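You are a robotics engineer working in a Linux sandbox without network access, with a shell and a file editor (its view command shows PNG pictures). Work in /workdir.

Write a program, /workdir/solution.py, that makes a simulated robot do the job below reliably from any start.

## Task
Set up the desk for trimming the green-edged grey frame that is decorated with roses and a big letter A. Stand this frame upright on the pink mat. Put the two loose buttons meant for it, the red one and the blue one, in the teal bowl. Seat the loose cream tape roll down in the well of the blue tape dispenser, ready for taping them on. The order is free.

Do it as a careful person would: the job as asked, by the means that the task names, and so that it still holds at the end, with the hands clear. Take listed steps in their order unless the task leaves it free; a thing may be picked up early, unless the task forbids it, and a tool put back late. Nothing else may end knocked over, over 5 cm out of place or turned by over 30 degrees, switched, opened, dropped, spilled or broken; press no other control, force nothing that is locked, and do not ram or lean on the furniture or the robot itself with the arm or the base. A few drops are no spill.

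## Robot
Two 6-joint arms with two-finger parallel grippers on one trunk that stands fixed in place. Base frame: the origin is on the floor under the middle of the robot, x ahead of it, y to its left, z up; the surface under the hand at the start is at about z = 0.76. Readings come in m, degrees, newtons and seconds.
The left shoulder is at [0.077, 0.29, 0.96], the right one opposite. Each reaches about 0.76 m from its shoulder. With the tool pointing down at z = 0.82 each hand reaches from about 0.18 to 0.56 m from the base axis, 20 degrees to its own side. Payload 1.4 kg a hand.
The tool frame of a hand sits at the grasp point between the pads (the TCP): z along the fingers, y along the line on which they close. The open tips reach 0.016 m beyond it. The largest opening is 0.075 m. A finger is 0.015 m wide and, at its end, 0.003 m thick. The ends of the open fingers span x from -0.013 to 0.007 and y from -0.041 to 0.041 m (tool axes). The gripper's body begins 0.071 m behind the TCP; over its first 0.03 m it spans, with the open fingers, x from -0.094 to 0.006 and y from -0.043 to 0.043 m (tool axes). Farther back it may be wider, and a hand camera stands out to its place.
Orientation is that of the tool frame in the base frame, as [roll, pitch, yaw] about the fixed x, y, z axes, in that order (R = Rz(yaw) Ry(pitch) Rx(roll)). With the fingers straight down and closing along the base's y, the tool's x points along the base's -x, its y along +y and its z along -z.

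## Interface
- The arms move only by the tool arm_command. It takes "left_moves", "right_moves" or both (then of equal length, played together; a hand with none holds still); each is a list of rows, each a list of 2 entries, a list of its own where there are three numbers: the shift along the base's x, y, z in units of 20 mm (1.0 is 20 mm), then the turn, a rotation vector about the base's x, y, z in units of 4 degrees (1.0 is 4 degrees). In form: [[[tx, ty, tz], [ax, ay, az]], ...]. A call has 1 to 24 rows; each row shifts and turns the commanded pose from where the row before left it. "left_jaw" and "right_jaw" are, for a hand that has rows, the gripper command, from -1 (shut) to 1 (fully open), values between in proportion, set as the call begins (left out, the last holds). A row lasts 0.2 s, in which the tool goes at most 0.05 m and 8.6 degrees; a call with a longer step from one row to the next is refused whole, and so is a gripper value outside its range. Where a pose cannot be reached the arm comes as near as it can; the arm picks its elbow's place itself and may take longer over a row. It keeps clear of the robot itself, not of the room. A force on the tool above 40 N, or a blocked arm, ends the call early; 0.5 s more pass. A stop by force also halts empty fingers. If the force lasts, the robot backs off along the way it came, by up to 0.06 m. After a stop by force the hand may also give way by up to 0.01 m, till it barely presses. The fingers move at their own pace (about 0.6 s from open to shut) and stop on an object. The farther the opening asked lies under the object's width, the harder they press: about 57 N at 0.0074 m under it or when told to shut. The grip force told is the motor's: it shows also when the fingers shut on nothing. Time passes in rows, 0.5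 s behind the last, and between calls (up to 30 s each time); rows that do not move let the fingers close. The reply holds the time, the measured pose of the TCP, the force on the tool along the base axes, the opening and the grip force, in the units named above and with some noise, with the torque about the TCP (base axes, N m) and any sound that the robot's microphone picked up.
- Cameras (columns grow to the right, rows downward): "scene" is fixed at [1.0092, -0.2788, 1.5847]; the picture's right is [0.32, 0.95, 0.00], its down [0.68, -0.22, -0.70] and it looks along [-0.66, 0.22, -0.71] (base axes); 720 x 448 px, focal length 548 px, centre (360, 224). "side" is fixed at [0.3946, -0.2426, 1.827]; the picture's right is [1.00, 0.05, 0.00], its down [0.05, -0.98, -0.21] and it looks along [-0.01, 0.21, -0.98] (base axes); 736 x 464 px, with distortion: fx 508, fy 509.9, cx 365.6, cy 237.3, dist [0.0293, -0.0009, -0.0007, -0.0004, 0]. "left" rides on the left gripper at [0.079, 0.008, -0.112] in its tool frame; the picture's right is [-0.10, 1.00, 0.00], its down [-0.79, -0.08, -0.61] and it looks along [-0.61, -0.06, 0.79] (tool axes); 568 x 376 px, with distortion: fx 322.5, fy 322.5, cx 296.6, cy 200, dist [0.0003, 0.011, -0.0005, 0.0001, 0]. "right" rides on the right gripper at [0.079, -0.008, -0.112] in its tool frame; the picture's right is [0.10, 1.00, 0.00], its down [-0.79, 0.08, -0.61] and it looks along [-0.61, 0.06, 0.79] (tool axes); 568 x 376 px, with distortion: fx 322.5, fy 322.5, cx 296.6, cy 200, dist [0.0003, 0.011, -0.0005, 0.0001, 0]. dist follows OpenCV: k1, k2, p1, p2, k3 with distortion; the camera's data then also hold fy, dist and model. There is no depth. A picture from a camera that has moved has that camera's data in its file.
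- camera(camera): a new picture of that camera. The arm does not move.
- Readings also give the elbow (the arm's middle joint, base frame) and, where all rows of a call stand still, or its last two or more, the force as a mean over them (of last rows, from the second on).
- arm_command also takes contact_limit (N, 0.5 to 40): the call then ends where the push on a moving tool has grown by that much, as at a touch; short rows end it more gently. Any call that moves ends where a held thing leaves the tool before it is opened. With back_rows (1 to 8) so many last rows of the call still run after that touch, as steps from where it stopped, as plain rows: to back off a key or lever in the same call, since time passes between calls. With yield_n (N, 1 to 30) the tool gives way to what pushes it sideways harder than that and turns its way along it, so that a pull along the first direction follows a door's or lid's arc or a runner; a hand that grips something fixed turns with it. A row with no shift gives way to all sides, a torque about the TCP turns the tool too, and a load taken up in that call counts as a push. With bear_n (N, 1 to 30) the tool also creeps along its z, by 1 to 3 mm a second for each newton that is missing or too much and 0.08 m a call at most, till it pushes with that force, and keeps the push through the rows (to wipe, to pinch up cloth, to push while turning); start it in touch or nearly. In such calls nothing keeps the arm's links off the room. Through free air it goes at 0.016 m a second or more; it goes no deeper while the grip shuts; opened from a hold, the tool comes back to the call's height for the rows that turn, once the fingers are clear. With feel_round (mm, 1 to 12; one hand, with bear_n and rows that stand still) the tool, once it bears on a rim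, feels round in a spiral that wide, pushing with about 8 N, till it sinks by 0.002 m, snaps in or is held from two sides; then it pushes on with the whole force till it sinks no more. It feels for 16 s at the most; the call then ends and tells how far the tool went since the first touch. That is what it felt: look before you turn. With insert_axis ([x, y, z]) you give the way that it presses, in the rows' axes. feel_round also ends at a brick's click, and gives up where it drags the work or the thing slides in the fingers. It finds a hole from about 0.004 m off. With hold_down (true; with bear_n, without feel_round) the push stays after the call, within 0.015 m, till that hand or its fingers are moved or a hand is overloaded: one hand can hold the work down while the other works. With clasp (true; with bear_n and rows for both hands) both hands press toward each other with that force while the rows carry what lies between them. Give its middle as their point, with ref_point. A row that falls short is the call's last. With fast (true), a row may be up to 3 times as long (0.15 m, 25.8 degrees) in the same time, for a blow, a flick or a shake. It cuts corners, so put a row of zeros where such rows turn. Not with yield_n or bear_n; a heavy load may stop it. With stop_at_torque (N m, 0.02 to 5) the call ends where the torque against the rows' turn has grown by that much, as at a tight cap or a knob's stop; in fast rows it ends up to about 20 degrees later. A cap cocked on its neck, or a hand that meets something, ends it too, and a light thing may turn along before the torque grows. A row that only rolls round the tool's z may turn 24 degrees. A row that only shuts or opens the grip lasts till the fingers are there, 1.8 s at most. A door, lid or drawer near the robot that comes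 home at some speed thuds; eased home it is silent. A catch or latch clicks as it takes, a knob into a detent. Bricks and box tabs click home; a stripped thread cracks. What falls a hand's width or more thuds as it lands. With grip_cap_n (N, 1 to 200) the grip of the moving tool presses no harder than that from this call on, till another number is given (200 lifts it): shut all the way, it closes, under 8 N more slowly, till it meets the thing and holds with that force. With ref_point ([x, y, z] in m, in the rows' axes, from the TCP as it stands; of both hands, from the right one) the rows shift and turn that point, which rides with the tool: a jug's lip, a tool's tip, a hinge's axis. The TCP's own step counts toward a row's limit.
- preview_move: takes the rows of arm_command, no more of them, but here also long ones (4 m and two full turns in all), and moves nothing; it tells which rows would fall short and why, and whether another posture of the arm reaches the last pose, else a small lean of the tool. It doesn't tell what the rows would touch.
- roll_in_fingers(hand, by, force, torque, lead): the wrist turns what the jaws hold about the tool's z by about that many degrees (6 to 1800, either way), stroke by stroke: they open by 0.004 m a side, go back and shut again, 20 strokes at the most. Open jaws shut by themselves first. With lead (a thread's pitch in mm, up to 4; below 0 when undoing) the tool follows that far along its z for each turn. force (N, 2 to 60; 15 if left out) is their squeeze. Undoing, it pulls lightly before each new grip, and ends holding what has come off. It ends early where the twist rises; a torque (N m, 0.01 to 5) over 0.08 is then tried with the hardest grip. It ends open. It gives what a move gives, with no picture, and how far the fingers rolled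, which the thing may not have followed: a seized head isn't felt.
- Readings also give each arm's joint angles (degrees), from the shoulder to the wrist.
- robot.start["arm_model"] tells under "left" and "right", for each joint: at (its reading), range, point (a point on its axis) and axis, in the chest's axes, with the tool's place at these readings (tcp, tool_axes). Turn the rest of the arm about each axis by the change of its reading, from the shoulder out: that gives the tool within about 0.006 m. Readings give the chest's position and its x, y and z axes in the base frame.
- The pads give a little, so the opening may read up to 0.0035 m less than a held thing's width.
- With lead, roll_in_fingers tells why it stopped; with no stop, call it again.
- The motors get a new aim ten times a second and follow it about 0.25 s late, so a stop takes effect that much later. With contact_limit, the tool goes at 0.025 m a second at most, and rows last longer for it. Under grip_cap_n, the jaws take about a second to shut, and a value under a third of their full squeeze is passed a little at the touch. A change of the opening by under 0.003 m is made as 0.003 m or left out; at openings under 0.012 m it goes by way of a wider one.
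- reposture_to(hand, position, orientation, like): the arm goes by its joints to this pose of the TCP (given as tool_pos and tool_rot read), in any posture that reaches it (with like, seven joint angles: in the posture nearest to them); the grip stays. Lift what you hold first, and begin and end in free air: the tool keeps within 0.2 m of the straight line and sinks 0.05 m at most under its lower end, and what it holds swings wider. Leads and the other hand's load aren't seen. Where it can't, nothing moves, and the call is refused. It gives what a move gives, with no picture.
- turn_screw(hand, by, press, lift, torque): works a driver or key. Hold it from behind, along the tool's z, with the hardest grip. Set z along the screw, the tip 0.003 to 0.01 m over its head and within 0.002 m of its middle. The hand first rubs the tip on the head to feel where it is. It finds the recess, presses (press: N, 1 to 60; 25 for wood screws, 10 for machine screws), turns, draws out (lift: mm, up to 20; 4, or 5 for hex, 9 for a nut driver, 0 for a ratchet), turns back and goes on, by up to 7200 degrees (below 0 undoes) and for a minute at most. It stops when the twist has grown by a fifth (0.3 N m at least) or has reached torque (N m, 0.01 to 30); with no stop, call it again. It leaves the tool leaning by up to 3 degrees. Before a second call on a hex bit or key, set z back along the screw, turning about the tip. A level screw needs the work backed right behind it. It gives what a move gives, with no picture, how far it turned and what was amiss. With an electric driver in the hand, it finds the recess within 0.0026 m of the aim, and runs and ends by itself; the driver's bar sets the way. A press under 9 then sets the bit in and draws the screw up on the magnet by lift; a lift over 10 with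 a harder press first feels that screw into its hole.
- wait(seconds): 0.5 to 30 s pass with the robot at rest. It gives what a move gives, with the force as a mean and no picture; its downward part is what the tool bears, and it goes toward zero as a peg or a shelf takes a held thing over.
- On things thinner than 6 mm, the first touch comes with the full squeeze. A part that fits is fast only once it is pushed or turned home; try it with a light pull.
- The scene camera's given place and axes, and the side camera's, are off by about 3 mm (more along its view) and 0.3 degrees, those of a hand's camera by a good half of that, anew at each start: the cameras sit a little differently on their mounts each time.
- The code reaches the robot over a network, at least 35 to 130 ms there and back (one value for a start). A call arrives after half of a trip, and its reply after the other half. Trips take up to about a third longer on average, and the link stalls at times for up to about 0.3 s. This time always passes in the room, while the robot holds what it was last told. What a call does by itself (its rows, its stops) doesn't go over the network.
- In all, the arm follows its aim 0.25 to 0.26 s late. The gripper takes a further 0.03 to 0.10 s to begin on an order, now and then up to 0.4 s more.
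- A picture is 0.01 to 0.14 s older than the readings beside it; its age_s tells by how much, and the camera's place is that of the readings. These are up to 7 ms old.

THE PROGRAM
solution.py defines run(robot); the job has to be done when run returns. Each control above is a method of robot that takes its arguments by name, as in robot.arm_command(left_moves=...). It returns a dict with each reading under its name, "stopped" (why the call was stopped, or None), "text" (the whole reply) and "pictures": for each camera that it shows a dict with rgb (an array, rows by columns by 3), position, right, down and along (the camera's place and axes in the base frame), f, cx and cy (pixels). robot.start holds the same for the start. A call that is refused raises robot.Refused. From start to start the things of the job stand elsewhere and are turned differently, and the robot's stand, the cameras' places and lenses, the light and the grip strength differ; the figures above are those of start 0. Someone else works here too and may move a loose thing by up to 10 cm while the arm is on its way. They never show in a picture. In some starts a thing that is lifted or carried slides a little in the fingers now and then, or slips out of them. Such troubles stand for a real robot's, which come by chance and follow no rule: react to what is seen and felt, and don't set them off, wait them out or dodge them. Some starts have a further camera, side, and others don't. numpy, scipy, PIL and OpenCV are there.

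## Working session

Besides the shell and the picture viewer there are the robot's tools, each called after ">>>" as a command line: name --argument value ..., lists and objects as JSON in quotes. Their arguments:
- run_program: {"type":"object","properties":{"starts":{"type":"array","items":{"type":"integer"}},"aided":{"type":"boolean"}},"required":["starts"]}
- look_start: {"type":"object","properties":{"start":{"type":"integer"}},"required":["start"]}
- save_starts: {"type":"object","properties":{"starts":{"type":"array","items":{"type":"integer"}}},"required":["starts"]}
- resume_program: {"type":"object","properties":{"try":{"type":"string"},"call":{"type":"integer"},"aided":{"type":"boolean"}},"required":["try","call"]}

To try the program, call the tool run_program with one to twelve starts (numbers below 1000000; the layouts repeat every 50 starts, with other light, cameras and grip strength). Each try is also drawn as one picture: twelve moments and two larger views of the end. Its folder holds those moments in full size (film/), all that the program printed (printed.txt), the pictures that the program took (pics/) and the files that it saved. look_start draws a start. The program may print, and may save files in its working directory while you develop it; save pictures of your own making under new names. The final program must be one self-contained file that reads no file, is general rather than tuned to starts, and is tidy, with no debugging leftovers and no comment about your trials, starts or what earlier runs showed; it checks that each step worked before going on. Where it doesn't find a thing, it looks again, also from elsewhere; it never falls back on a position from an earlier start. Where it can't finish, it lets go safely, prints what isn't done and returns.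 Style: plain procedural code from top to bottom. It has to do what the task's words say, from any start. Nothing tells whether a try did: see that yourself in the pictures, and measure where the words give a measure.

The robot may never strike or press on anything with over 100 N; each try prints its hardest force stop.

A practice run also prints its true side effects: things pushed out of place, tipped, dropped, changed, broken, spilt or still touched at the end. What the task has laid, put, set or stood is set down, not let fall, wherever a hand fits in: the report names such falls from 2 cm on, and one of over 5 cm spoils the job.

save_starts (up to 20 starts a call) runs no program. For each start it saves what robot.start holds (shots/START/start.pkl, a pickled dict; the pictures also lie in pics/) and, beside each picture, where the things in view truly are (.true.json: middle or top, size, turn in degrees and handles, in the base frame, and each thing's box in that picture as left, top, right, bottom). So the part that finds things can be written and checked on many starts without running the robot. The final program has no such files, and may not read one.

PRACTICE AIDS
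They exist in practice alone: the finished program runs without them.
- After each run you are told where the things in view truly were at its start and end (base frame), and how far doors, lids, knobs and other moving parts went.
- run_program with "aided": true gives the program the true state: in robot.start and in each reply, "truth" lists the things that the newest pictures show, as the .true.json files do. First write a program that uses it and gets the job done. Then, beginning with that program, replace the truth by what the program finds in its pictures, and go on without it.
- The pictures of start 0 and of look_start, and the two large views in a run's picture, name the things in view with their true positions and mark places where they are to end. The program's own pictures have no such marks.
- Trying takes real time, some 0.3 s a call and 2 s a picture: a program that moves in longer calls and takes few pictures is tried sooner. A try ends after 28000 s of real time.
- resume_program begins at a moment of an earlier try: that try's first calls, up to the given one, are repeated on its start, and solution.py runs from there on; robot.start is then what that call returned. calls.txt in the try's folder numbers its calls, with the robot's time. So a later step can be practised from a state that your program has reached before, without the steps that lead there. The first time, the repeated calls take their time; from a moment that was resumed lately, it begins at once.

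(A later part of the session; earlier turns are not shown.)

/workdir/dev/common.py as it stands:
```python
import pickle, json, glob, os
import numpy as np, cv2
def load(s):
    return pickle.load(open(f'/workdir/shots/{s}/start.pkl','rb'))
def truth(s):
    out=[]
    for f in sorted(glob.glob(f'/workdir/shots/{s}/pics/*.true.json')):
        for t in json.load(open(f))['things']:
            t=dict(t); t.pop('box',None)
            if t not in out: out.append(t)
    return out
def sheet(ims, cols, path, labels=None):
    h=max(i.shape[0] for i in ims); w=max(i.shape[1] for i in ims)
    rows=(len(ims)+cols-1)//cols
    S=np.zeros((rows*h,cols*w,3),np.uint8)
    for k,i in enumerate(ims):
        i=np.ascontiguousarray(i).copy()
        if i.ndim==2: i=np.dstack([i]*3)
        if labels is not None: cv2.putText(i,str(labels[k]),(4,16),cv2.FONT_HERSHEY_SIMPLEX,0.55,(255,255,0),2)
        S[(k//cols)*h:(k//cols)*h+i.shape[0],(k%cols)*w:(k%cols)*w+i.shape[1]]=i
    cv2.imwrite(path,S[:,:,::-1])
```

View /workdir/tmp/sheet0.png

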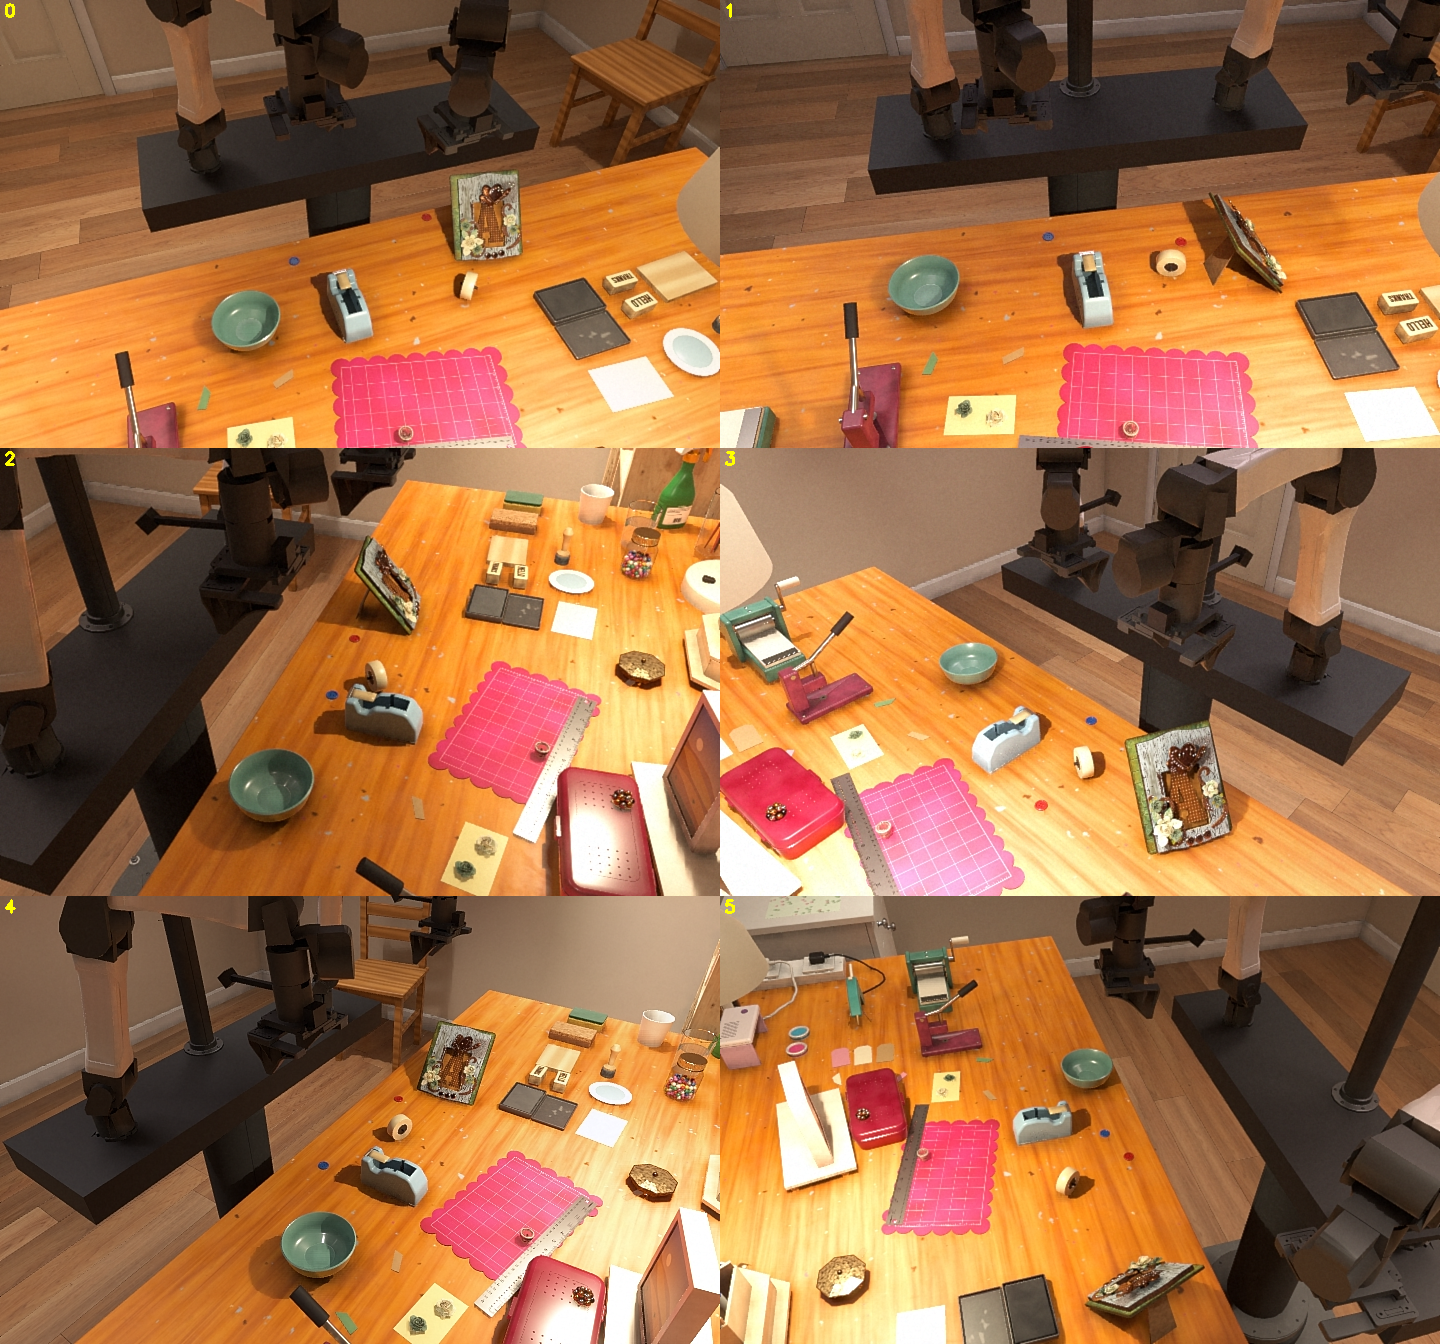

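```bash
cd /workdir/dev; cat > t1.py <<'EOF'
from common import *
for s in range(40):
    d=load(s); T=truth(s)
    o=f"{s:2d} {'S' if 'side' in d['pictures'] else '-'} "
    for n,k in (('decorated letter frame','F'),('pink craft mat','M'),('button','b'),('bead bowl','W'),('tape roll','R'),('tape dispenser','D')):
        for t in T:
            if t['name']==n:
                o+=f"{k}({t['centre'][0]:.2f},{t['centre'][1]:5.2f}"+(f",{t['yaw']:4.0f}" if k in 'FMRD' else '')+") "
    print(o, np.round(d['pictures']['scene']['position'],1))
names=set()
for s in range(40):
    for t in truth(s): names.add((t['name'],tuple(t.get('size',())), t.get('tilt'), t.get('now')))
for n in sorted(names,key=str): print(n)
EOF
python3 t1.py; python3 -c "
from common import *
for k in range(1):
    ims=[load(s)['pictures']['side']['rgb'] for s in (0,3,5,8,11,12)]
    sheet(ims,2,f'/workdir/tmp/sheet{k}.png',(0,3,5,8,11,12))
"
```

```text
 0 S F(0.36, 0.20,  79) M(0.66,-0.05,-103) b(0.26, 0.12) b(0.30,-0.18) W(0.43,-0.29) R(0.47, 0.11,  49) D(0.45,-0.11, -90)  [ 1.  -0.3  1.6]
 1 S F(0.42, 0.21,-179) M(0.66, 0.00,-103) b(0.35, 0.13) b(0.29,-0.12) W(0.40,-0.34) R(0.41, 0.09, -14) D(0.45,-0.06, -90)  [ 1.  -0.2  1.6]
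 2 S F(0.37, 0.30,  98) M(0.66, 0.05,-103) b(0.33, 0.19) b(0.35, 0.03) W(0.34,-0.20) R(0.41, 0.07,  41) D(0.45,-0.01, -90)  [ 0.6 -0.7  1.5]
 3 S F(0.41, 0.29, 154) M(0.71, 0.05,-103) b(0.54, 0.13) b(0.34, 0.04) W(0.41,-0.23) R(0.44, 0.12, 152) D(0.50,-0.01, -90)  [0.9 0.6 1.5]
 4 S F(0.44, 0.30,   5) M(0.71, 0.00,-103) b(0.36, 0.19) b(0.36,-0.09) W(0.48,-0.26) R(0.43, 0.07, 157) D(0.50,-0.06, -90)  [ 0.8 -0.6  1.4]
 5 S F(0.49, 0.26,  19) M(0.76,-0.10,-103) b(0.40,-0.05) b(0.43,-0.12) W(0.42,-0.30) R(0.54, 0.00, -48) D(0.55,-0.16, -90)  [0.7 0.7 1.6]
 6 S F(0.41, 0.39,  13) M(0.71, 0.05,-103) b(0.44, 0.24) b(0.43,-0.09) W(0.40,-0.20) R(0.49, 0.11, 159) D(0.50,-0.01, -90)  [1.1 0.  1.7]
 7 S F(0.41, 0.20,-117) M(0.66, 0.00,-103) b(0.28, 0.07) b(0.38,-0.22) W(0.43,-0.35) R(0.41, 0.05, 108) D(0.45,-0.06, -90)  [ 1.  -0.3  1.6]
 8 S F(0.41, 0.15, -30) M(0.68, 0.18, -58) b(0.31, 0.08) b(0.48,-0.20) W(0.61,-0.22) R(0.41,-0.02, -67) D(0.57,-0.01, -45)  [ 1.  -0.5  1.5]
 9 S F(0.42, 0.27, 105) M(0.71,-0.05,-103) b(0.54, 0.01) b(0.32,-0.10) W(0.43,-0.39) R(0.43, 0.10,-111) D(0.50,-0.11, -90)  [1.  0.1 1.7]
10 S F(0.45, 0.24,-105) M(0.71, 0.00,-103) b(0.40,-0.05) b(0.30,-0.20) W(0.44,-0.33) R(0.47, 0.02,  -5) D(0.50,-0.06, -90)  [ 0.6 -0.7  1.6]
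11 S F(0.31, 0.09,  43) M(0.68, 0.18, -58) b(0.46,-0.01) b(0.53,-0.09) W(0.68,-0.24) R(0.49, 0.13,  46) D(0.57,-0.01, -45)  [ 1.  -0.2  1.7]
12 S F(0.49, 0.12, 103) M(0.71, 0.00,-103) b(0.50, 0.01) b(0.37,-0.24) W(0.46,-0.35) R(0.39,-0.01,-114) D(0.50,-0.06, -90)  [0.8 0.6 1.6]
13 S F(0.32, 0.38,  27) M(0.66, 0.05,-103) b(0.29, 0.12) b(0.32, 0.02) W(0.43,-0.26) R(0.49, 0.10, 165) D(0.45,-0.01, -90)  [ 0.9 -0.5  1.5]
14 S F(0.42, 0.20,  -5) M(0.71,-0.05,-103) b(0.40, 0.05) b(0.38,-0.22) W(0.49,-0.24) R(0.49, 0.03, -37) D(0.50,-0.11, -90)  [ 1.  -0.5  1.6]
15 S F(0.35, 0.26,  29) M(0.61, 0.00,-103) b(0.22, 0.01) b(0.23,-0.08) W(0.30,-0.20) R(0.31, 0.11, -40) D(0.40,-0.06, -90)  [ 0.8 -0.3  1.7]
16 S F(0.41, 0.15, 163) M(0.71, 0.00,-103) b(0.33, 0.01) b(0.43, 0.01) W(0.48,-0.35) R(0.54, 0.01, -60) D(0.50,-0.06, -90)  [ 0.7 -0.7  2. ]
17 S F(0.28, 0.11, -28) M(0.68, 0.11, -58) b(0.46,-0.21) b(0.58,-0.17) W(0.64,-0.30) R(0.36,-0.01,   5) D(0.57,-0.08, -45)  [ 1.2 -0.4  1.4]
18 S F(0.39, 0.16, 158) M(0.66, 0.00,-103) b(0.38, 0.01) b(0.27,-0.19) W(0.43,-0.23) R(0.48, 0.02, -63) D(0.45,-0.06, -90)  [ 0.7 -0.6  1.6]
19 S F(0.40, 0.26,-143) M(0.66, 0.05,-103) b(0.47, 0.14) b(0.26,-0.05) W(0.38,-0.17) R(0.31, 0.13, -69) D(0.45,-0.01, -90)  [0.8 0.6 1.6]
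20 S F(0.35, 0.28,  30) M(0.66,-0.05,-103) b(0.34, 0.13) b(0.36,-0.05) W(0.43,-0.24) R(0.48,-0.01, -18) D(0.45,-0.11, -90)  [0.2 0.8 1.4]
21 S F(0.41, 0.29, -29) M(0.66, 0.00,-103) b(0.28, 0.07) b(0.43,-0.00) W(0.40,-0.26) R(0.48, 0.07,-166) D(0.45,-0.06, -90)  [ 1.  -0.2  1.6]
22 S F(0.41, 0.23, 113) M(0.71,-0.05,-103) b(0.37, 0.11) b(0.33,-0.28) W(0.44,-0.25) R(0.52,-0.01, -24) D(0.50,-0.11, -90)  [ 1.  -0.1  1.7]
23 S F(0.32, 0.12,  94) M(0.75, 0.18, -58) b(0.56,-0.11) b(0.51,-0.09) W(0.71,-0.24) R(0.51, 0.07,  84) D(0.64,-0.01, -45)  [ 1.3 -0.2  1.5]
24 S F(0.41, 0.35,  21) M(0.71, 0.05,-103) b(0.31, 0.10) b(0.50,-0.12) W(0.37,-0.15) R(0.40, 0.05,-161) D(0.50,-0.01, -90)  [0.8 0.6 1.7]
25 S F(0.39, 0.23, 127) M(0.66, 0.00,-103) b(0.34,-0.08) b(0.25,-0.14) W(0.42,-0.19) R(0.40, 0.09, -71) D(0.45,-0.06, -90)  [ 0.9 -0.5  1.5]
26 S F(0.33, 0.27,  67) M(0.66, 0.00,-103) b(0.49, 0.04) b(0.35,-0.26) W(0.41,-0.35) R(0.40, 0.02,  11) D(0.45,-0.06, -90)  [0.9 0.6 2. ]
27 S F(0.42, 0.29, 173) M(0.66, 0.05,-103) b(0.25, 0.14) b(0.29,-0.17) W(0.42,-0.13) R(0.44, 0.14, -90) D(0.45,-0.01, -90)  [ 1.  -0.2  1.6]
28 S F(0.44, 0.29,  37) M(0.71,-0.05,-103) b(0.41, 0.10) b(0.31,-0.27) W(0.45,-0.36) R(0.41, 0.00,-130) D(0.50,-0.11, -90)  [1.  0.4 1.5]
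29 S F(0.40, 0.17, -19) M(0.66, 0.00,-103) b(0.25,-0.02) b(0.31,-0.24) W(0.42,-0.26) R(0.48, 0.02,-139) D(0.45,-0.06, -90)  [ 0.9 -0.3  1.6]
30 S F(0.52, 0.17, -88) M(0.71, 0.00,-103) b(0.46, 0.02) b(0.30,-0.15) W(0.40,-0.22) R(0.40,-0.04, -80) D(0.50,-0.06, -90)  [ 0.8 -0.4  1.7]
31 S F(0.36, 0.12, 112) M(0.71, 0.00,-103) b(0.40,-0.01) b(0.39,-0.05) W(0.40,-0.24) R(0.50, 0.05,-167) D(0.50,-0.06, -90)  [ 1.  -0.1  1.6]
32 S F(0.39, 0.24,  98) M(0.71,-0.05,-103) b(0.35, 0.05) b(0.39,-0.22) W(0.47,-0.33) R(0.46,-0.01, -16) D(0.50,-0.11, -90)  [ 0.6 -0.7  1.5]
33 S F(0.42, 0.26,-137) M(0.71, 0.05,-103) b(0.37, 0.03) b(0.38,-0.09) W(0.43,-0.27) R(0.54, 0.06, 158) D(0.50,-0.01, -90)  [1.1 0.  1.5]
34 S F(0.34, 0.24,  18) M(0.66, 0.00,-103) b(0.33,-0.02) b(0.26,-0.03) W(0.36,-0.29) R(0.48, 0.05,   3) D(0.45,-0.06, -90)  [ 1.  -0.1  1.6]
35 S F(0.36, 0.22,  87) M(0.66,-0.05,-103) b(0.40,-0.00) b(0.32,-0.18) W(0.40,-0.34) R(0.35, 0.06,-130) D(0.45,-0.11, -90)  [1.1 0.4 1.4]
36 S F(0.28, 0.33,   2) M(0.61, 0.05,-103) b(0.41, 0.14) b(0.20,-0.10) W(0.36,-0.17) R(0.34, 0.16,-161) D(0.40,-0.01, -90)  [ 1.  -0.2  1.6]
37 S F(0.42, 0.19,-112) M(0.71,-0.05,-103) b(0.42,-0.05) b(0.47,-0.17) W(0.48,-0.39) R(0.51,-0.04, -87) D(0.50,-0.11, -90)  [ 1.1 -0.3  1.6]
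38 S F(0.35, 0.14, -88) M(0.61, 0.18, -58) b(0.24, 0.06) b(0.45,-0.14) W(0.56,-0.23) R(0.46, 0.05, -35) D(0.50,-0.01, -45)  [ 1.1 -0.   1.5]
39 S F(0.42, 0.23, -42) M(0.71, 0.00,-103) b(0.34,-0.03) b(0.34,-0.09) W(0.48,-0.32) R(0.43, 0.07, -98) D(0.50,-0.06, -90)  [0.4 0.7 1.6]
('bead bowl', (0.116, 0.113, 0.046), 0, None)
('button', (0.022, 0.021, 0.004), 0, None)
('chipboard card', (0.11, 0.075, 0.002), 0, None)
('chipboard scrap', (0.042, 0.015, 0.002), 0, None)
('decorated letter frame', (0.138, 0.124, 0.134), 2, None)
('frame strut', (), None, 59.5)
('hole press lever', (), None, -0.0)
('hole press pin', (), None, -0.0)
('hole press', (0.072, 0.145, 0.1), 0, None)
('ink pad', (0.11, 0.144, 0.016), 0, None)
('left desk drawer', (), None, 0.0)
('middle desk drawer', (), None, 0.0)
('pink craft mat', (0.292, 0.198, 0.002), 0, None)
('rubber stamp', (0.054, 0.028, 0.029), 0, None)
('self-adhesive rose', (0.023, 0.023, 0.011), 0, None)
('self-adhesive rose', (0.027, 0.027, 0.01), 0, None)
('sequin pot lid', (0.022, 0.022, 0.002), 0, None)
('tape dispenser well', (0.036, 0.058), None, None)
('tape dispenser', (0.055, 0.116, 0.056), 0, None)
('tape roll', (0.033, 0.051, 0.051), 0, None)
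('tape strip', (0.019, 0.037, 0.0), 0, None)
('waxed backing card', (0.1, 0.06, 0.001), 0, None)
('wooden plaque', (0.12, 0.085, 0.012), 0, None)
```

View /workdir/tmp/sheet0.png

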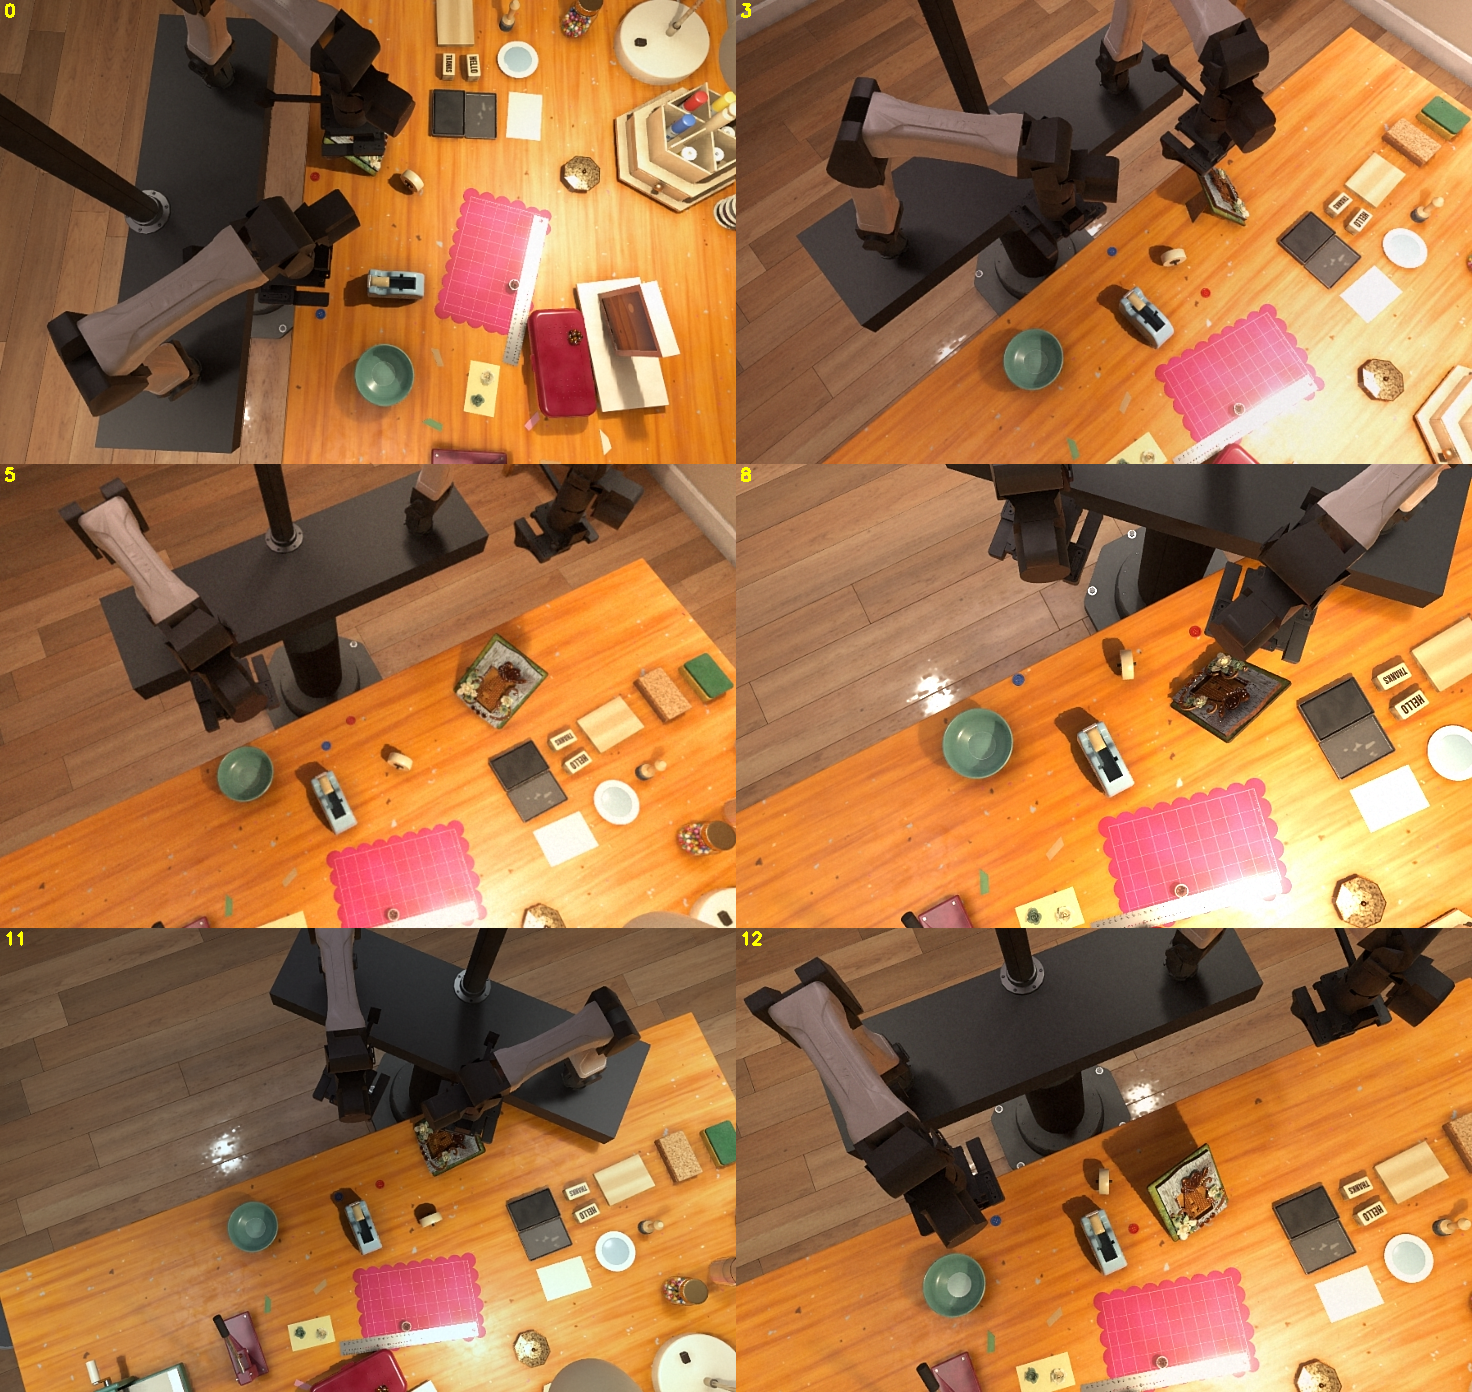

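```bash
cd /workdir; cat > dev/base0.py <<'EOF'
import time, pickle, os, sys
import numpy as np, cv2
from scipy.spatial.transform import Rotation as Rot
np.set_printoptions(precision=4, suppress=True, linewidth=200)
def unit(v):
    v=np.asarray(v,float); return v/np.linalg.norm(v)
def rpy(r): return Rot.from_euler('xyz', r, degrees=True).as_matrix()
def toolR(z, y):
    z=unit(z); y=np.asarray(y,float); y=unit(y-z*(y@z)); return np.column_stack([np.cross(y,z),y,z])
class S: pass
LOG=[]
def init(robot):
    S.robot=robot; S.r=robot.start
    S.cmd={h:(np.array(S.r[h+'_tool_pos']), rpy(S.r[h+'_tool_rot'])) for h in ('left','right')}
def pose(h): return np.array(S.r[h+'_tool_pos']), rpy(S.r[h+'_tool_rot'])
def rep(h,tag=''):
    p,R=pose(h); c,C=S.cmd[h]
    print(f"{tag} t={S.r['time']:.1f} {h} p={p} err={(p-c)*1000} rerr={np.degrees(Rot.from_matrix(R@C.T).as_rotvec()).round(1)} F={S.r[h+'_contact_force']} gap={S.r[h+'_finger_gap']} g={S.r[h+'_grasp_force']} q={S.r[h+'_joint angles']} stop={S.r['stopped']} pics={list(S.r.get('pictures',{}))}")
def goto(h,p,R=None,step=0.03,astep=7.0,tag='',**kw):
    c,C=S.cmd[h]
    if R is None: R=C
    p=np.asarray(p,float)
    d=p-c; w=np.degrees(Rot.from_matrix(R@C.T).as_rotvec())
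    n=int(max(1,np.ceil(np.linalg.norm(d)/step),np.ceil(np.linalg.norm(w)/astep)))
    rows=[[(d/n/0.02).tolist(),(w/n/4).tolist()]]*n
    for i in range(0,n,24):
        S.r=S.robot.arm_command(**{h+'_moves':rows[i:i+24]},**kw)
    S.cmd[h]=(p,R); rep(h,tag)
    return S.r
def jaw(h,v,n=1,**kw):
    S.r=S.robot.arm_command(**{h+'_moves':[[[0,0,0],[0,0,0]]]*n, h+'_jaw':v},**kw); rep(h,'jaw')
def snap(c,tag=''):
    r=S.robot.camera(camera=c)
    LOG.append((tag,c,r))
    return r
def dump():
    pickle.dump(LOG,open('log.pkl','wb'))
def tru(name,r=None):
    return [t for t in (r or S.robot.start)['truth'] if t['name']==name]
EOF
cat dev/base0.py > solution.py; cat >> solution.py <<'EOF'
def run(robot):
    init(robot)
    print(os.getcwd(), sys.version, os.path.exists('/workdir/dev'), os.cpu_count())
    print(type(robot.start['truth']), robot.start['truth'])
    D=np.array(tru('tape dispenser')[0]['centre']); F=np.array(tru('decorated letter frame')[0]['centre']); T=np.array(tru('tape roll')[0]['centre'])
    R0=toolR([0,0,-1],[0,1,0])
    r=goto('right',D+[-0.04,0,0.16],R0); print(r['text']); print(r.keys())
    r=snap('right'); print(r['text']); print(r.keys()); snap('scene'); snap('side')
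    goto('right',D+[0.0,0,0.10],R0); snap('right')
    goto('right',D+[0.0,0,0.06],R0); snap('right')
    goto('right',D+[0.0,0,0.06],R0); goto('right',D+[0.0,0,0.06],R0)
    goto('right',D+[0.0,0,0.10],toolR([0,0,-1],[-1,0,0])); snap('right')
    goto('right',D+[0.0,0,0.06],toolR([0,0,-1],[-1,0,0])); snap('right')
    goto('right',D+[0.0,-0.04,0.07],toolR([0,-0.4,-1],[-1,0,0])); snap('right')
    goto('right',D+[0.0,0.0,0.12],R0)
    goto('right',D+[0.0,0.0,0.07],toolR([-0.3,0,-1],[0,1,0])); snap('right')
    print(robot.preview_move(right_moves=[[[10,0,0],[0,0,0]]])['text'])
    goto('right',[0.3,-0.35,1.0],R0); snap('scene')
    goto('left',[T[0],T[1]-0.03,1.0],R0); snap('left')
    goto('left',T+[0,-0.0,0.08],toolR([0,0,-1],[0.656,0.755,0])); snap('left')
    goto('left',T+[0,-0.0,0.05],toolR([0,0,-1],[0.656,0.755,0])); snap('left')
    goto('left',[T[0],T[1]-0.03,1.0],R0)
    goto('left',[0.36,0.2,0.97],toolR([0,0,-1],[1,0,0])); snap('left')
    goto('left',[0.36,0.28,0.94],toolR([0,-0.5,-1],[1,0,0])); snap('left')
    goto('left',[0.30,0.22,0.98],R0)
    goto('left',[0.27,0.22,0.92],toolR([0.3,0,-1],[0,1,0])); snap('left')
    goto('left',[0.30,0.4,1.0],R0); snap('scene'); snap('side')
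    dump()
EOF
```

```text
(no output)
```

>>> run_program --starts '[0]' --aided true

```text
start 0: the program ran to its end; ended at 34 s after 39 calls; force stops 0; side effects: none; picture: runs/003_start0/film.png
truly, at the start (base frame, m): decorated letter frame middle [0.359, 0.203, 0.829], turned 79.0 degrees; pink craft mat middle [0.658, -0.05, 0.761], turned -103.0 degrees; button middle [0.264, 0.121, 0.762], turned -127.0 degrees; bead bowl middle [0.431, -0.289, 0.783], turned -86.0 degrees; button middle [0.296, -0.176, 0.762], turned 26.0 degrees; tape roll middle [0.475, 0.113, 0.785], turned 49.0 degrees; tape dispenser well top [0.457, -0.11, 0.77], turned -90.0 degrees; frame strut middle [0.312, 0.208, 0.8], turned to 59.5 degrees (shut 0.0, open 60.0); tape strip middle [0.415, -0.11, 0.816], turned -90.0 degrees; tape dispenser middle [0.45, -0.11, 0.788], turned -90.0 degrees; ink pad middle [0.59, 0.28, 0.768], turned -90.0 degrees; middle desk drawer middle [0.431, -0.05, 0.653], slid to 0.0 (shut 0.0, open 0.32); chipboard scrap middle [0.54, -0.251, 0.761], turned -65.0 degrees; rubber stamp middle [0.55, 0.39, 0.774], turned -90.0 degrees
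truly, at the end (base frame, m): decorated letter frame middle [0.36, 0.15, 0.828], turned 74.0 degrees; pink craft mat middle [0.658, -0.05, 0.761], turned -103.0 degrees; button middle [0.264, 0.121, 0.762], turned -127.0 degrees; bead bowl middle [0.431, -0.289, 0.783], turned -86.0 degrees; button middle [0.296, -0.176, 0.762], turned 26.0 degrees; tape roll middle [0.475, 0.113, 0.785], turned 49.0 degrees; tape dispenser well top [0.457, -0.11, 0.77], turned -90.0 degrees; frame strut middle [0.314, 0.159, 0.8], turned to 59.9 degrees (shut 0.0, open 60.0); hole press lever middle [0.566, -0.46, 0.895], turned to -0.0 degrees (shut 0.0, open 30.0); chipboard scrap middle [0.532, -0.38, 0.761], turned -20.0 degrees; tape strip middle [0.415, -0.11, 0.816], turned -90.0 degrees; chipboard scrap middle [0.54, -0.251, 0.761], turned -65.0 degrees; hole press pin middle [0.615, -0.46, 0.83], slid to -0.0 (shut 0.0, open 0.022); tape dispenser middle [0.45, -0.11, 0.788], turned -90.0 degrees; hole press middle [0.602, -0.46, 0.81], turned -90.0 degrees; self-adhesive rose middle [0.62, -0.33, 0.766], turned -16.0 degrees
truly, parts that move: frame strut turns from 0 (shut) to 60 (open) degrees: 59.5 at the start, 59.5 to 59.9 on the way, 59.9 at the end; middle desk drawer slides from 0 (shut) to 320 (open) mm: 0 at the start, 0 to 0 on the way, 0 at the end; hole press lever turns from 0 (shut) to 30 (open) degrees: -0 at the start, -0 to -0 on the way, -0 at the end; hole press pin slides from 0 (shut) to 22 (open) mm: -0 at the start, -0 to -0 on the way, -0 at the end
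0.2, -1.8, -0.6] gap=0.075 g=0.0 q=[32.7, 52.9, 0.0, 61.4, 77.4, 107.7, -55.3] stop=None pics=[]
 t=14.0 right p=[ 0.4488 -0.1354  0.8788] err=[ -1.2 -25.4 -29.2] rerr=[-11.3  10.2  57.9] F=[-8.9, -4.2, -1.3] gap=0.075 g=0.2 q=[29.8, 59.1, 0.0, 43.2, 87.8, 100.6, -27.4] stop=None pics=[]
 t=14.8 right p=[ 0.4485 -0.1352  0.8772] err=[ -1.5 -25.2  19.2] rerr=[-2.7 -4.8 58.8] F=[-8.3, -5.2, -1.4] gap=0.075 g=0.0 q=[29.8, 59.2, 0.0, 43.4, 87.6, 100.5, -27.4] stop=None pics=[]
right hand would fall short: row 1 (row 1: joint 4 at its end (1 is at the shoulder); short by 0.197 m and 0.0 degrees; no clear posture reaches the last pose from here)
 t=17.7 right p=[ 0.2987 -0.3768  1.0145] err=[ -1.3 -26.8  14.5] rerr=[-19.4  -4.3  54.9] F=[2.7, 2.2, 1.1] gap=0.075 g=0.0 q=[0.1, -12.9, 0.0, 111.5, 68.8, 104.5, -56.9] stop=None pics=[]
 t=19.0 left p=[0.3712 0.1055 0.9981] err=[-103.8   22.5   -1.9] rerr=[-0.6 -0.7 -0.1] F=[-5.2, 1.8, -3.5] gap=0.075 g=0.0 q=[28.6, 30.6, 0.0, 61.4, 87.1, 89.8, 28.5] stop=None pics=[]
 t=20.9 left p=[0.3802 0.1324 0.8696] err=[-94.8  19.4   4.6] rerr=[-1.4 -1.6  0.1] F=[-0.7, 0.6, 2.0] gap=0.075 g=0.1 q=[28.8, 30.7, 0.0, 90.4, 56.8, 89.5, -12.0] stop=None pics=[]
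 t=21.8 left p=[0.3792 0.1298 0.8497] err=[-95.8  16.8  14.7] rerr=[-2.2 -1.4  0.1] F=[3.1, -1.1, 9.7] gap=0.075 g=0.0 q=[28.9, 32.0, 0.0, 93.1, 52.5, 88.7, -12.0] stop=None pics=[]
 t=23.8 left p=[0.3734 0.1035 0.9986] err=[-101.6   20.5   -1.4] rerr=[-0.7 -0.7 -0.6] F=[3.8, -1.7, 2.4] gap=0.075 g=0.1 q=[28.7, 31.4, 0.0, 59.9, 87.7, 89.7, 28.1] stop=None pics=[]
 t=27.0 left p=[0.2602 0.2228 0.9686] err=[-99.8  22.8  -1.4] rerr=[-0.2  0.7  0.3] F=[2.0, -1.4, 0.0] gap=0.075 g=0.0 q=[30.8, -7.8, 0.0, 114.4, 73.9, 89.5, -59.0] stop=None pics=[]
 t=28.5 left p=[0.2612 0.3057 0.9398] err=[-98.8  25.7  -0.2] rerr=[ 0.5 -0.2 -0. ] F=[-0.5, -1.6, -0.9] gap=0.075 g=0.0 q=[-11.1, -12.8, 0.0, 124.6, 73.4, 64.4, -102.3] stop=None pics=[]
 t=32.0 left p=[0.1983 0.2441 0.9776] err=[-101.7   24.1   -2.4] rerr=[-0.5 -0.2 -0.1] F=[-3.3, 2.7, -3.4] gap=0.075 g=0.1 q=[16.7, -18.3, 0.0, 120.4, 77.6, 89.6, 16.6] stop=None pics=[]
 t=33.2 left p=[0.1749 0.2431 0.9308] err=[-95.1  23.1  10.8] rerr=[-0.6  2.5 -0.2] F=[3.0, 0.3, 3.1] gap=0.075 g=0.1 q=[25.3, -37.2, 0.0, 139.9, 64.1, 95.5, 24.6] stop=None pics=[]
 t=34.1 left p=[0.1748 0.2432 0.93  ] err=[-125.2 -156.8  -70. ] rerr=[ -0.6 -14.1   0.1] F=[1.8, -1.7, 1.5] gap=0.075 g=0.1 q=[25.3, -37.2, 0.0, 140.1, 64.1, 95.5, 24.7] stop=None pics=[]
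```

```bash
cd /workdir; ls -R runs/003_start0 | head -70; cut -c1-330 runs/003_start0/printed.txt | head -90; cat runs/003_start0/calls.txt | cut -c1-200 | head -12
```

```text
runs/003_start0:
calls.txt
film
film.png
log.pkl
pics
printed.txt
solution.py

runs/003_start0/film:
00_0s.png
01_2s.png
02_2s.png
03_9s.png
04_15s.png
05_18s.png
06_18s.png
07_24s.png
08_32s.png
09_34s.png
10_34s.png
11_34s.png

runs/003_start0/pics:
000_left.json
000_left.png
000_right.json
000_right.png
000_scene.json
000_scene.png
000_side.json
000_side.png
002_right.json
002_right.png
003_scene.json
003_scene.png
004_side.json
004_side.png
006_right.json
006_right.png
008_right.json
008_right.png
013_right.json
013_right.png
015_right.json
015_right.png
017_right.json
017_right.png
021_right.json
021_right.png
024_scene.json
024_scene.png
026_left.json
026_left.png
028_left.json
028_left.png
030_left.json
030_left.png
034_left.json
034_left.png
036_left.json
036_left.png
040_left.json
040_left.png
042_scene.json
042_scene.png
043_side.json
043_side.png
/workdir/runs/003_start0 3.13.15 (main, Aug  5 2026, 12:25:43) [GCC 15.3.0] True 2
<class 'list'> [{'name': 'decorated letter frame', 'centre': [0.359, 0.203, 0.829], 'size': [0.138, 0.124, 0.134], 'yaw': 79.0, 'tilt': 2, 'foot_top_z': [0.76, 0.898]}, {'name': 'pink craft mat', 'centre': [0.658, -0.05, 0.761], 'size': [0.292, 0.198, 0.002], 'yaw': -103.0, 'tilt': 0, 'foot_top_z': [0.76, 0.762]}, {'name': 'butt
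 t=2.0 right p=[ 0.4076 -0.1085  0.9518] err=[-2.4  1.5  3.8] rerr=[ 0.2 -0.2 -0.2] F=[-9.5, -4.0, -3.4] gap=0.075 g=0.0 q=[26.0, 38.3, 0.0, 59.8, 81.6, 89.9, 26.2] stop=None pics=[]
time: 2.0
left_tool_pos: [0.311, 0.1192, 0.9983]
left_tool_rot: [-179.7, 0.0, 179.7]
left_contact_force: [0.7, 0.6, -0.4]
left_torque: [0.0, -0.02, 0.01]
left_finger_gap: 0.075
left_grasp_force: 0.1
left_joint angles: [31.4, 16.3, 0.0, 81.7, 81.8, 89.8, 31.2]
left_elbow: [0.1401, 0.251, 1.213]
right_tool_pos: [0.4076, -0.1085, 0.9518]
right_tool_rot: [179.8, 0.2, 179.8]
right_contact_force: [-9.5, -4.0, -3.4]
right_torque: [0.04, -0.05, -0.06]
right_finger_gap: 0.075
right_grasp_force: 0.0
right_joint angles: [26.0, 38.3, 0.0, 59.8, 81.6, 89.9, 26.2]
right_elbow: [0.225, -0.2191, 1.1669]
right joints allow a turn about the tool's z of: [90.0, -150.0]
chest position: [-0.0001, -0.0001, 0.96]
chest axes: [[1.0, 0.0, 0.0], [0.0, 1.0, 0.0], [0.0, 0.0, 1.0]]
dict_keys(['stopped', 'text', 'time', 'left_tool_pos', 'left_tool_rot', 'left_contact_force', 'left_torque', 'left_finger_gap', 'left_grasp_force', 'left_joint angles', 'left_elbow', 'right_tool_pos', 'right_tool_rot', 'right_contact_force', 'right_torque', 'right_finger_gap', 'right_grasp_force', 'right_joint angles', 'right_el
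taken
dict_keys(['stopped', 'text', 'taken', 'truth', 'pictures'])
 t=3.5 right p=[ 0.4462 -0.1081  0.8915] err=[-3.8  1.9  3.5] rerr=[ 0.1 -0.  -0.2] F=[-11.7, -4.2, -1.6] gap=0.075 g=0.0 q=[24.0, 48.8, 0.0, 55.4, 75.7, 89.9, 24.2] stop=None pics=[]
 t=4.6 right p=[ 0.4491 -0.1077  0.8533] err=[-0.9  2.3  5.3] rerr=[ 0.4 -0.5 -0.2] F=[0.2, 0.3, 1.8] gap=0.075 g=0.0 q=[23.9, 49.8, 0.0, 62.3, 67.3, 89.9, 24.1] stop=None pics=[]
 t=5.5 right p=[ 0.4491 -0.1077  0.8533] err=[-0.9  2.3  5.3] rerr=[ 0.3 -0.5 -0.2] F=[0.1, -0.3, 1.8] gap=0.075 g=0.0 q=[23.9, 49.8, 0.0, 62.3, 67.3, 89.9, 24.1] stop=None pics=[]
 t=6.3 right p=[ 0.449  -0.1078  0.8532] err=[-1.   2.2  5.2] rerr=[ 0.3 -0.5 -0.2] F=[-0.1, 1.2, 0.6] gap=0.075 g=0.2 q=[23.9, 49.8, 0.0, 62.3, 67.3, 89.9, 24.1] stop=None pics=[]
 t=9.5 right p=[ 0.4494 -0.1107  0.8838] err=[-0.6 -0.7 -4.2] rerr=[-0.3  0.4 -0.4] F=[6.8, 4.4, 1.5] gap=0.075 g=0.2 q=[30.9, 44.6, 0.0, 64.7, 71.2, 90.0, -58.7] stop=None pics=[]
 t=10.6 right p=[ 0.4514 -0.1091  0.8541] err=[1.4 0.9 6.1] rerr=[ 0.5 -0.9 -0.4] F=[1.7, 0.9, 2.1] gap=0.075 g=0.0 q=[30.9, 44.7, 0.0, 71.1, 63.2, 90.0, -58.7] stop=None pics=[]
 t=12.1 right p=[ 0.4496 -0.1505  0.8612] err=[-0.4 -0.5  3.2] rerr=[ 0.6 -0.1 -0.1] F=[-0.2, -1.8, -0.6] gap=0.075 g=0.0 q=[32.7, 52.9, 0.0, 61.4, 77.4, 107.7, -55.3] stop=None pics=[]
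 t=14.0 right p=[ 0.4488 -0.1354  0.8788] err=[ -1.2 -25.4 -29.2] rerr=[-11.3  10.2  57.9] F=[-8.9, -4.2, -1.3] gap=0.075 g=0.2 q=[29.8, 59.1, 0.0, 43.2, 87.8, 100.6, -27.4] stop=None pics=[]
 t=14.8 right p=[ 0.4485 -0.1352  0.8772] err=[ -1.5 -25.2  19.2] rerr=[-2.7 -4.8 58.8] F=[-8.3, -5.2, -1.4] gap=0.075 g=0.0 q=[29.8, 59.2, 0.0, 43.4, 87.6, 100.5, -27.4] stop=None pics=[]
right hand would fall short: row 1 (row 1: joint 4 at its end (1 is at the shoulder); short by 0.197 m and 0.0 degrees; no clear posture reaches the last pose from here)
 t=17.7 right p=[ 0.2987 -0.3768  1.0145] err=[ -1.3 -26.8  14.5] rerr=[-19.4  -4.3  54.9] F=[2.7, 2.2, 1.1] gap=0.075 g=0.0 q=[0.1, -12.9, 0.0, 111.5, 68.8, 104.5, -56.9] stop=None pics=[]
 t=19.0 left p=[0.3712 0.1055 0.9981] err=[-103.8   22.5   -1.9] rerr=[-0.6 -0.7 -0.1] F=[-5.2, 1.8, -3.5] gap=0.075 g=0.0 q=[28.6, 30.6, 0.0, 61.4, 87.1, 89.8, 28.5] stop=None pics=[]
 t=20.9 left p=[0.3802 0.1324 0.8696] err=[-94.8  19.4   4.6] rerr=[-1.4 -1.6  0.1] F=[-0.7, 0.6, 2.0] gap=0.075 g=0.1 q=[28.8, 30.7, 0.0, 90.4, 56.8, 89.5, -12.0] stop=None pics=[]
 t=21.8 left p=[0.3792 0.1298 0.8497] err=[-95.8  16.8  14.7] rerr=[-2.2 -1.4  0.1] F=[3.1, -1.1, 9.7] gap=0.075 g=0.0 q=[28.9, 32.0, 0.0, 93.1, 52.5, 88.7, -12.0] stop=None pics=[]
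 t=23.8 left p=[0.3734 0.1035 0.9986] err=[-101.6   20.5   -1.4] rerr=[-0.7 -0.7 -0.6] F=[3.8, -1.7, 2.4] gap=0.075 g=0.1 q=[28.7, 31.4, 0.0, 59.9, 87.7, 89.7, 28.1] stop=None pics=[]
 t=27.0 left p=[0.2602 0.2228 0.9686] err=[-99.8  22.8  -1.4] rerr=[-0.2  0.7  0.3] F=[2.0, -1.4, 0.0] gap=0.075 g=0.0 q=[30.8, -7.8, 0.0, 114.4, 73.9, 89.5, -59.0] stop=None pics=[]
 t=28.5 left p=[0.2612 0.3057 0.9398] err=[-98.8  25.7  -0.2] rerr=[ 0.5 -0.2 -0. ] F=[-0.5, -1.6, -0.9] gap=0.075 g=0.0 q=[-11.1, -12.8, 0.0, 124.6, 73.4, 64.4, -102.3] stop=None pics=[]
 t=32.0 left p=[0.1983 0.2441 0.9776] err=[-101.7   24.1   -2.4] rerr=[-0.5 -0.2 -0.1] F=[-3.3, 2.7, -3.4] gap=0.075 g=0.1 q=[16.7, -18.3, 0.0, 120.4, 77.6, 89.6, 16.6] stop=None pics=[]
 t=33.2 left p=[0.1749 0.2431 0.9308] err=[-95.1  23.1  10.8] rerr=[-0.6  2.5 -0.2] F=[3.0, 0.3, 3.1] gap=0.075 g=0.1 q=[25.3, -37.2, 0.0, 139.9, 64.1, 95.5, 24.6] stop=None pics=[]
 t=34.1 left p=[0.1748 0.2432 0.93  ] err=[-125.2 -156.8  -70. ] rerr=[ -0.6 -14.1   0.1] F=[1.8, -1.7, 1.5] gap=0.075 g=0.1 q=[25.3, -37.2, 0.0, 140.1, 64.1, 95.5, 24.7] stop=None pics=[]
1 2.0 s arm_command
2 2.1 s camera
3 2.2 s camera
4 2.3 s camera
5 3.5 s arm_command
6 3.6 s camera
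7 4.6 s arm_command
8 4.7 s camera
9 5.5 s arm_command
10 6.3 s arm_command
11 9.5 s arm_command
12 9.6 s camera
```

View /workdir/runs/003_start0/film.png

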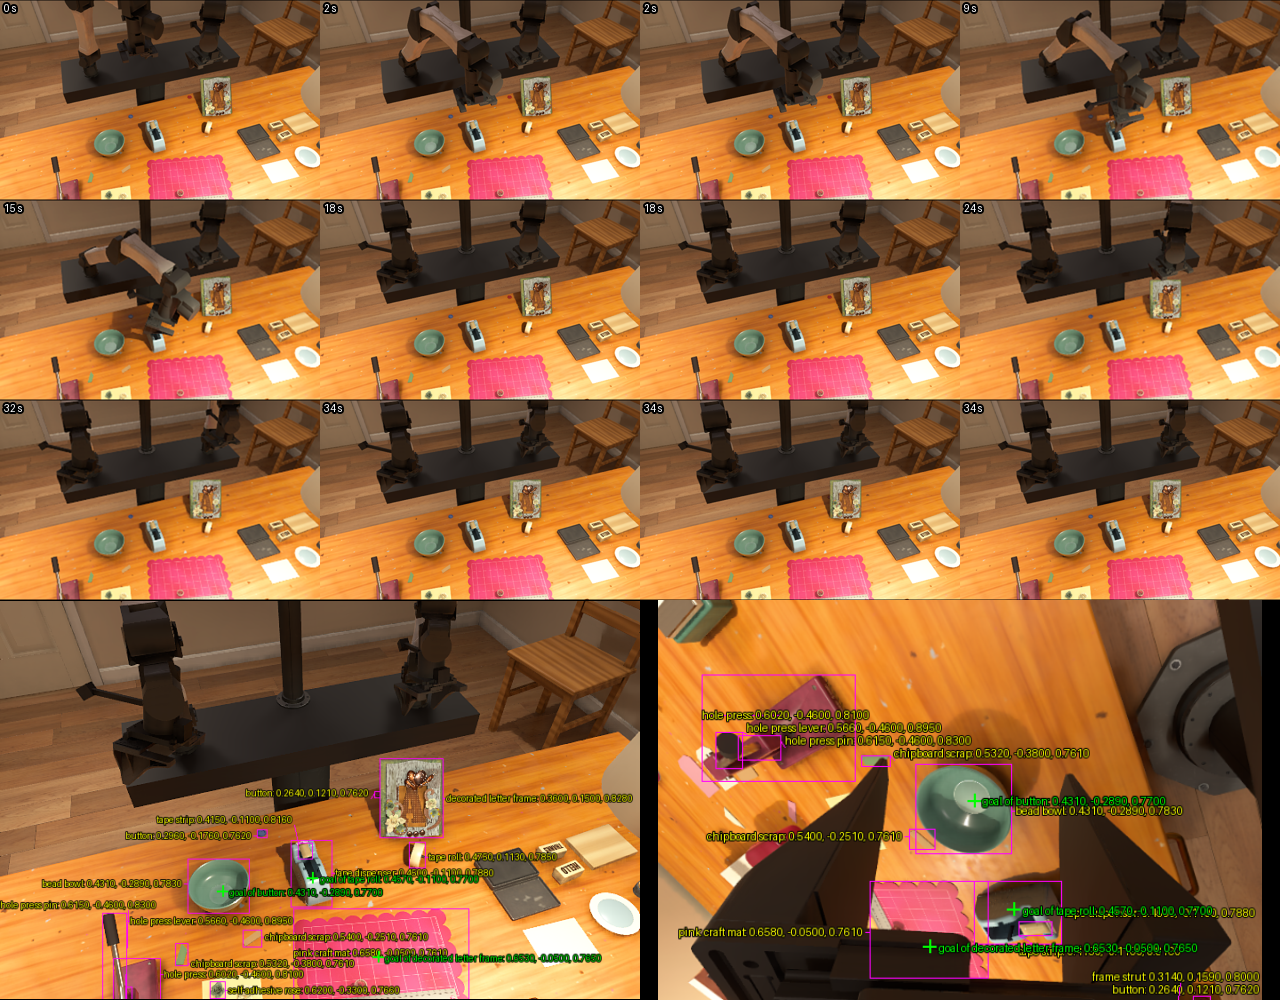

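```bash
cd /workdir/dev; cat > sh.py <<'EOF'
import sys
from common import *
run=sys.argv[1]; cols=int(sys.argv[2]); names=sys.argv[3:]
fs=[]
for n in names: fs+=sorted(glob.glob(f'/workdir/runs/{run}*/pics/{n}*.png'))
ims=[cv2.imread(f)[:,:,::-1] for f in fs]
sheet(ims,cols,'/workdir/tmp/s.png',[os.path.basename(f) for f in fs])
EOF
python3 sh.py 003 3 002 006 008 013 015 017 028 034 036
```

```text
(no output)
```

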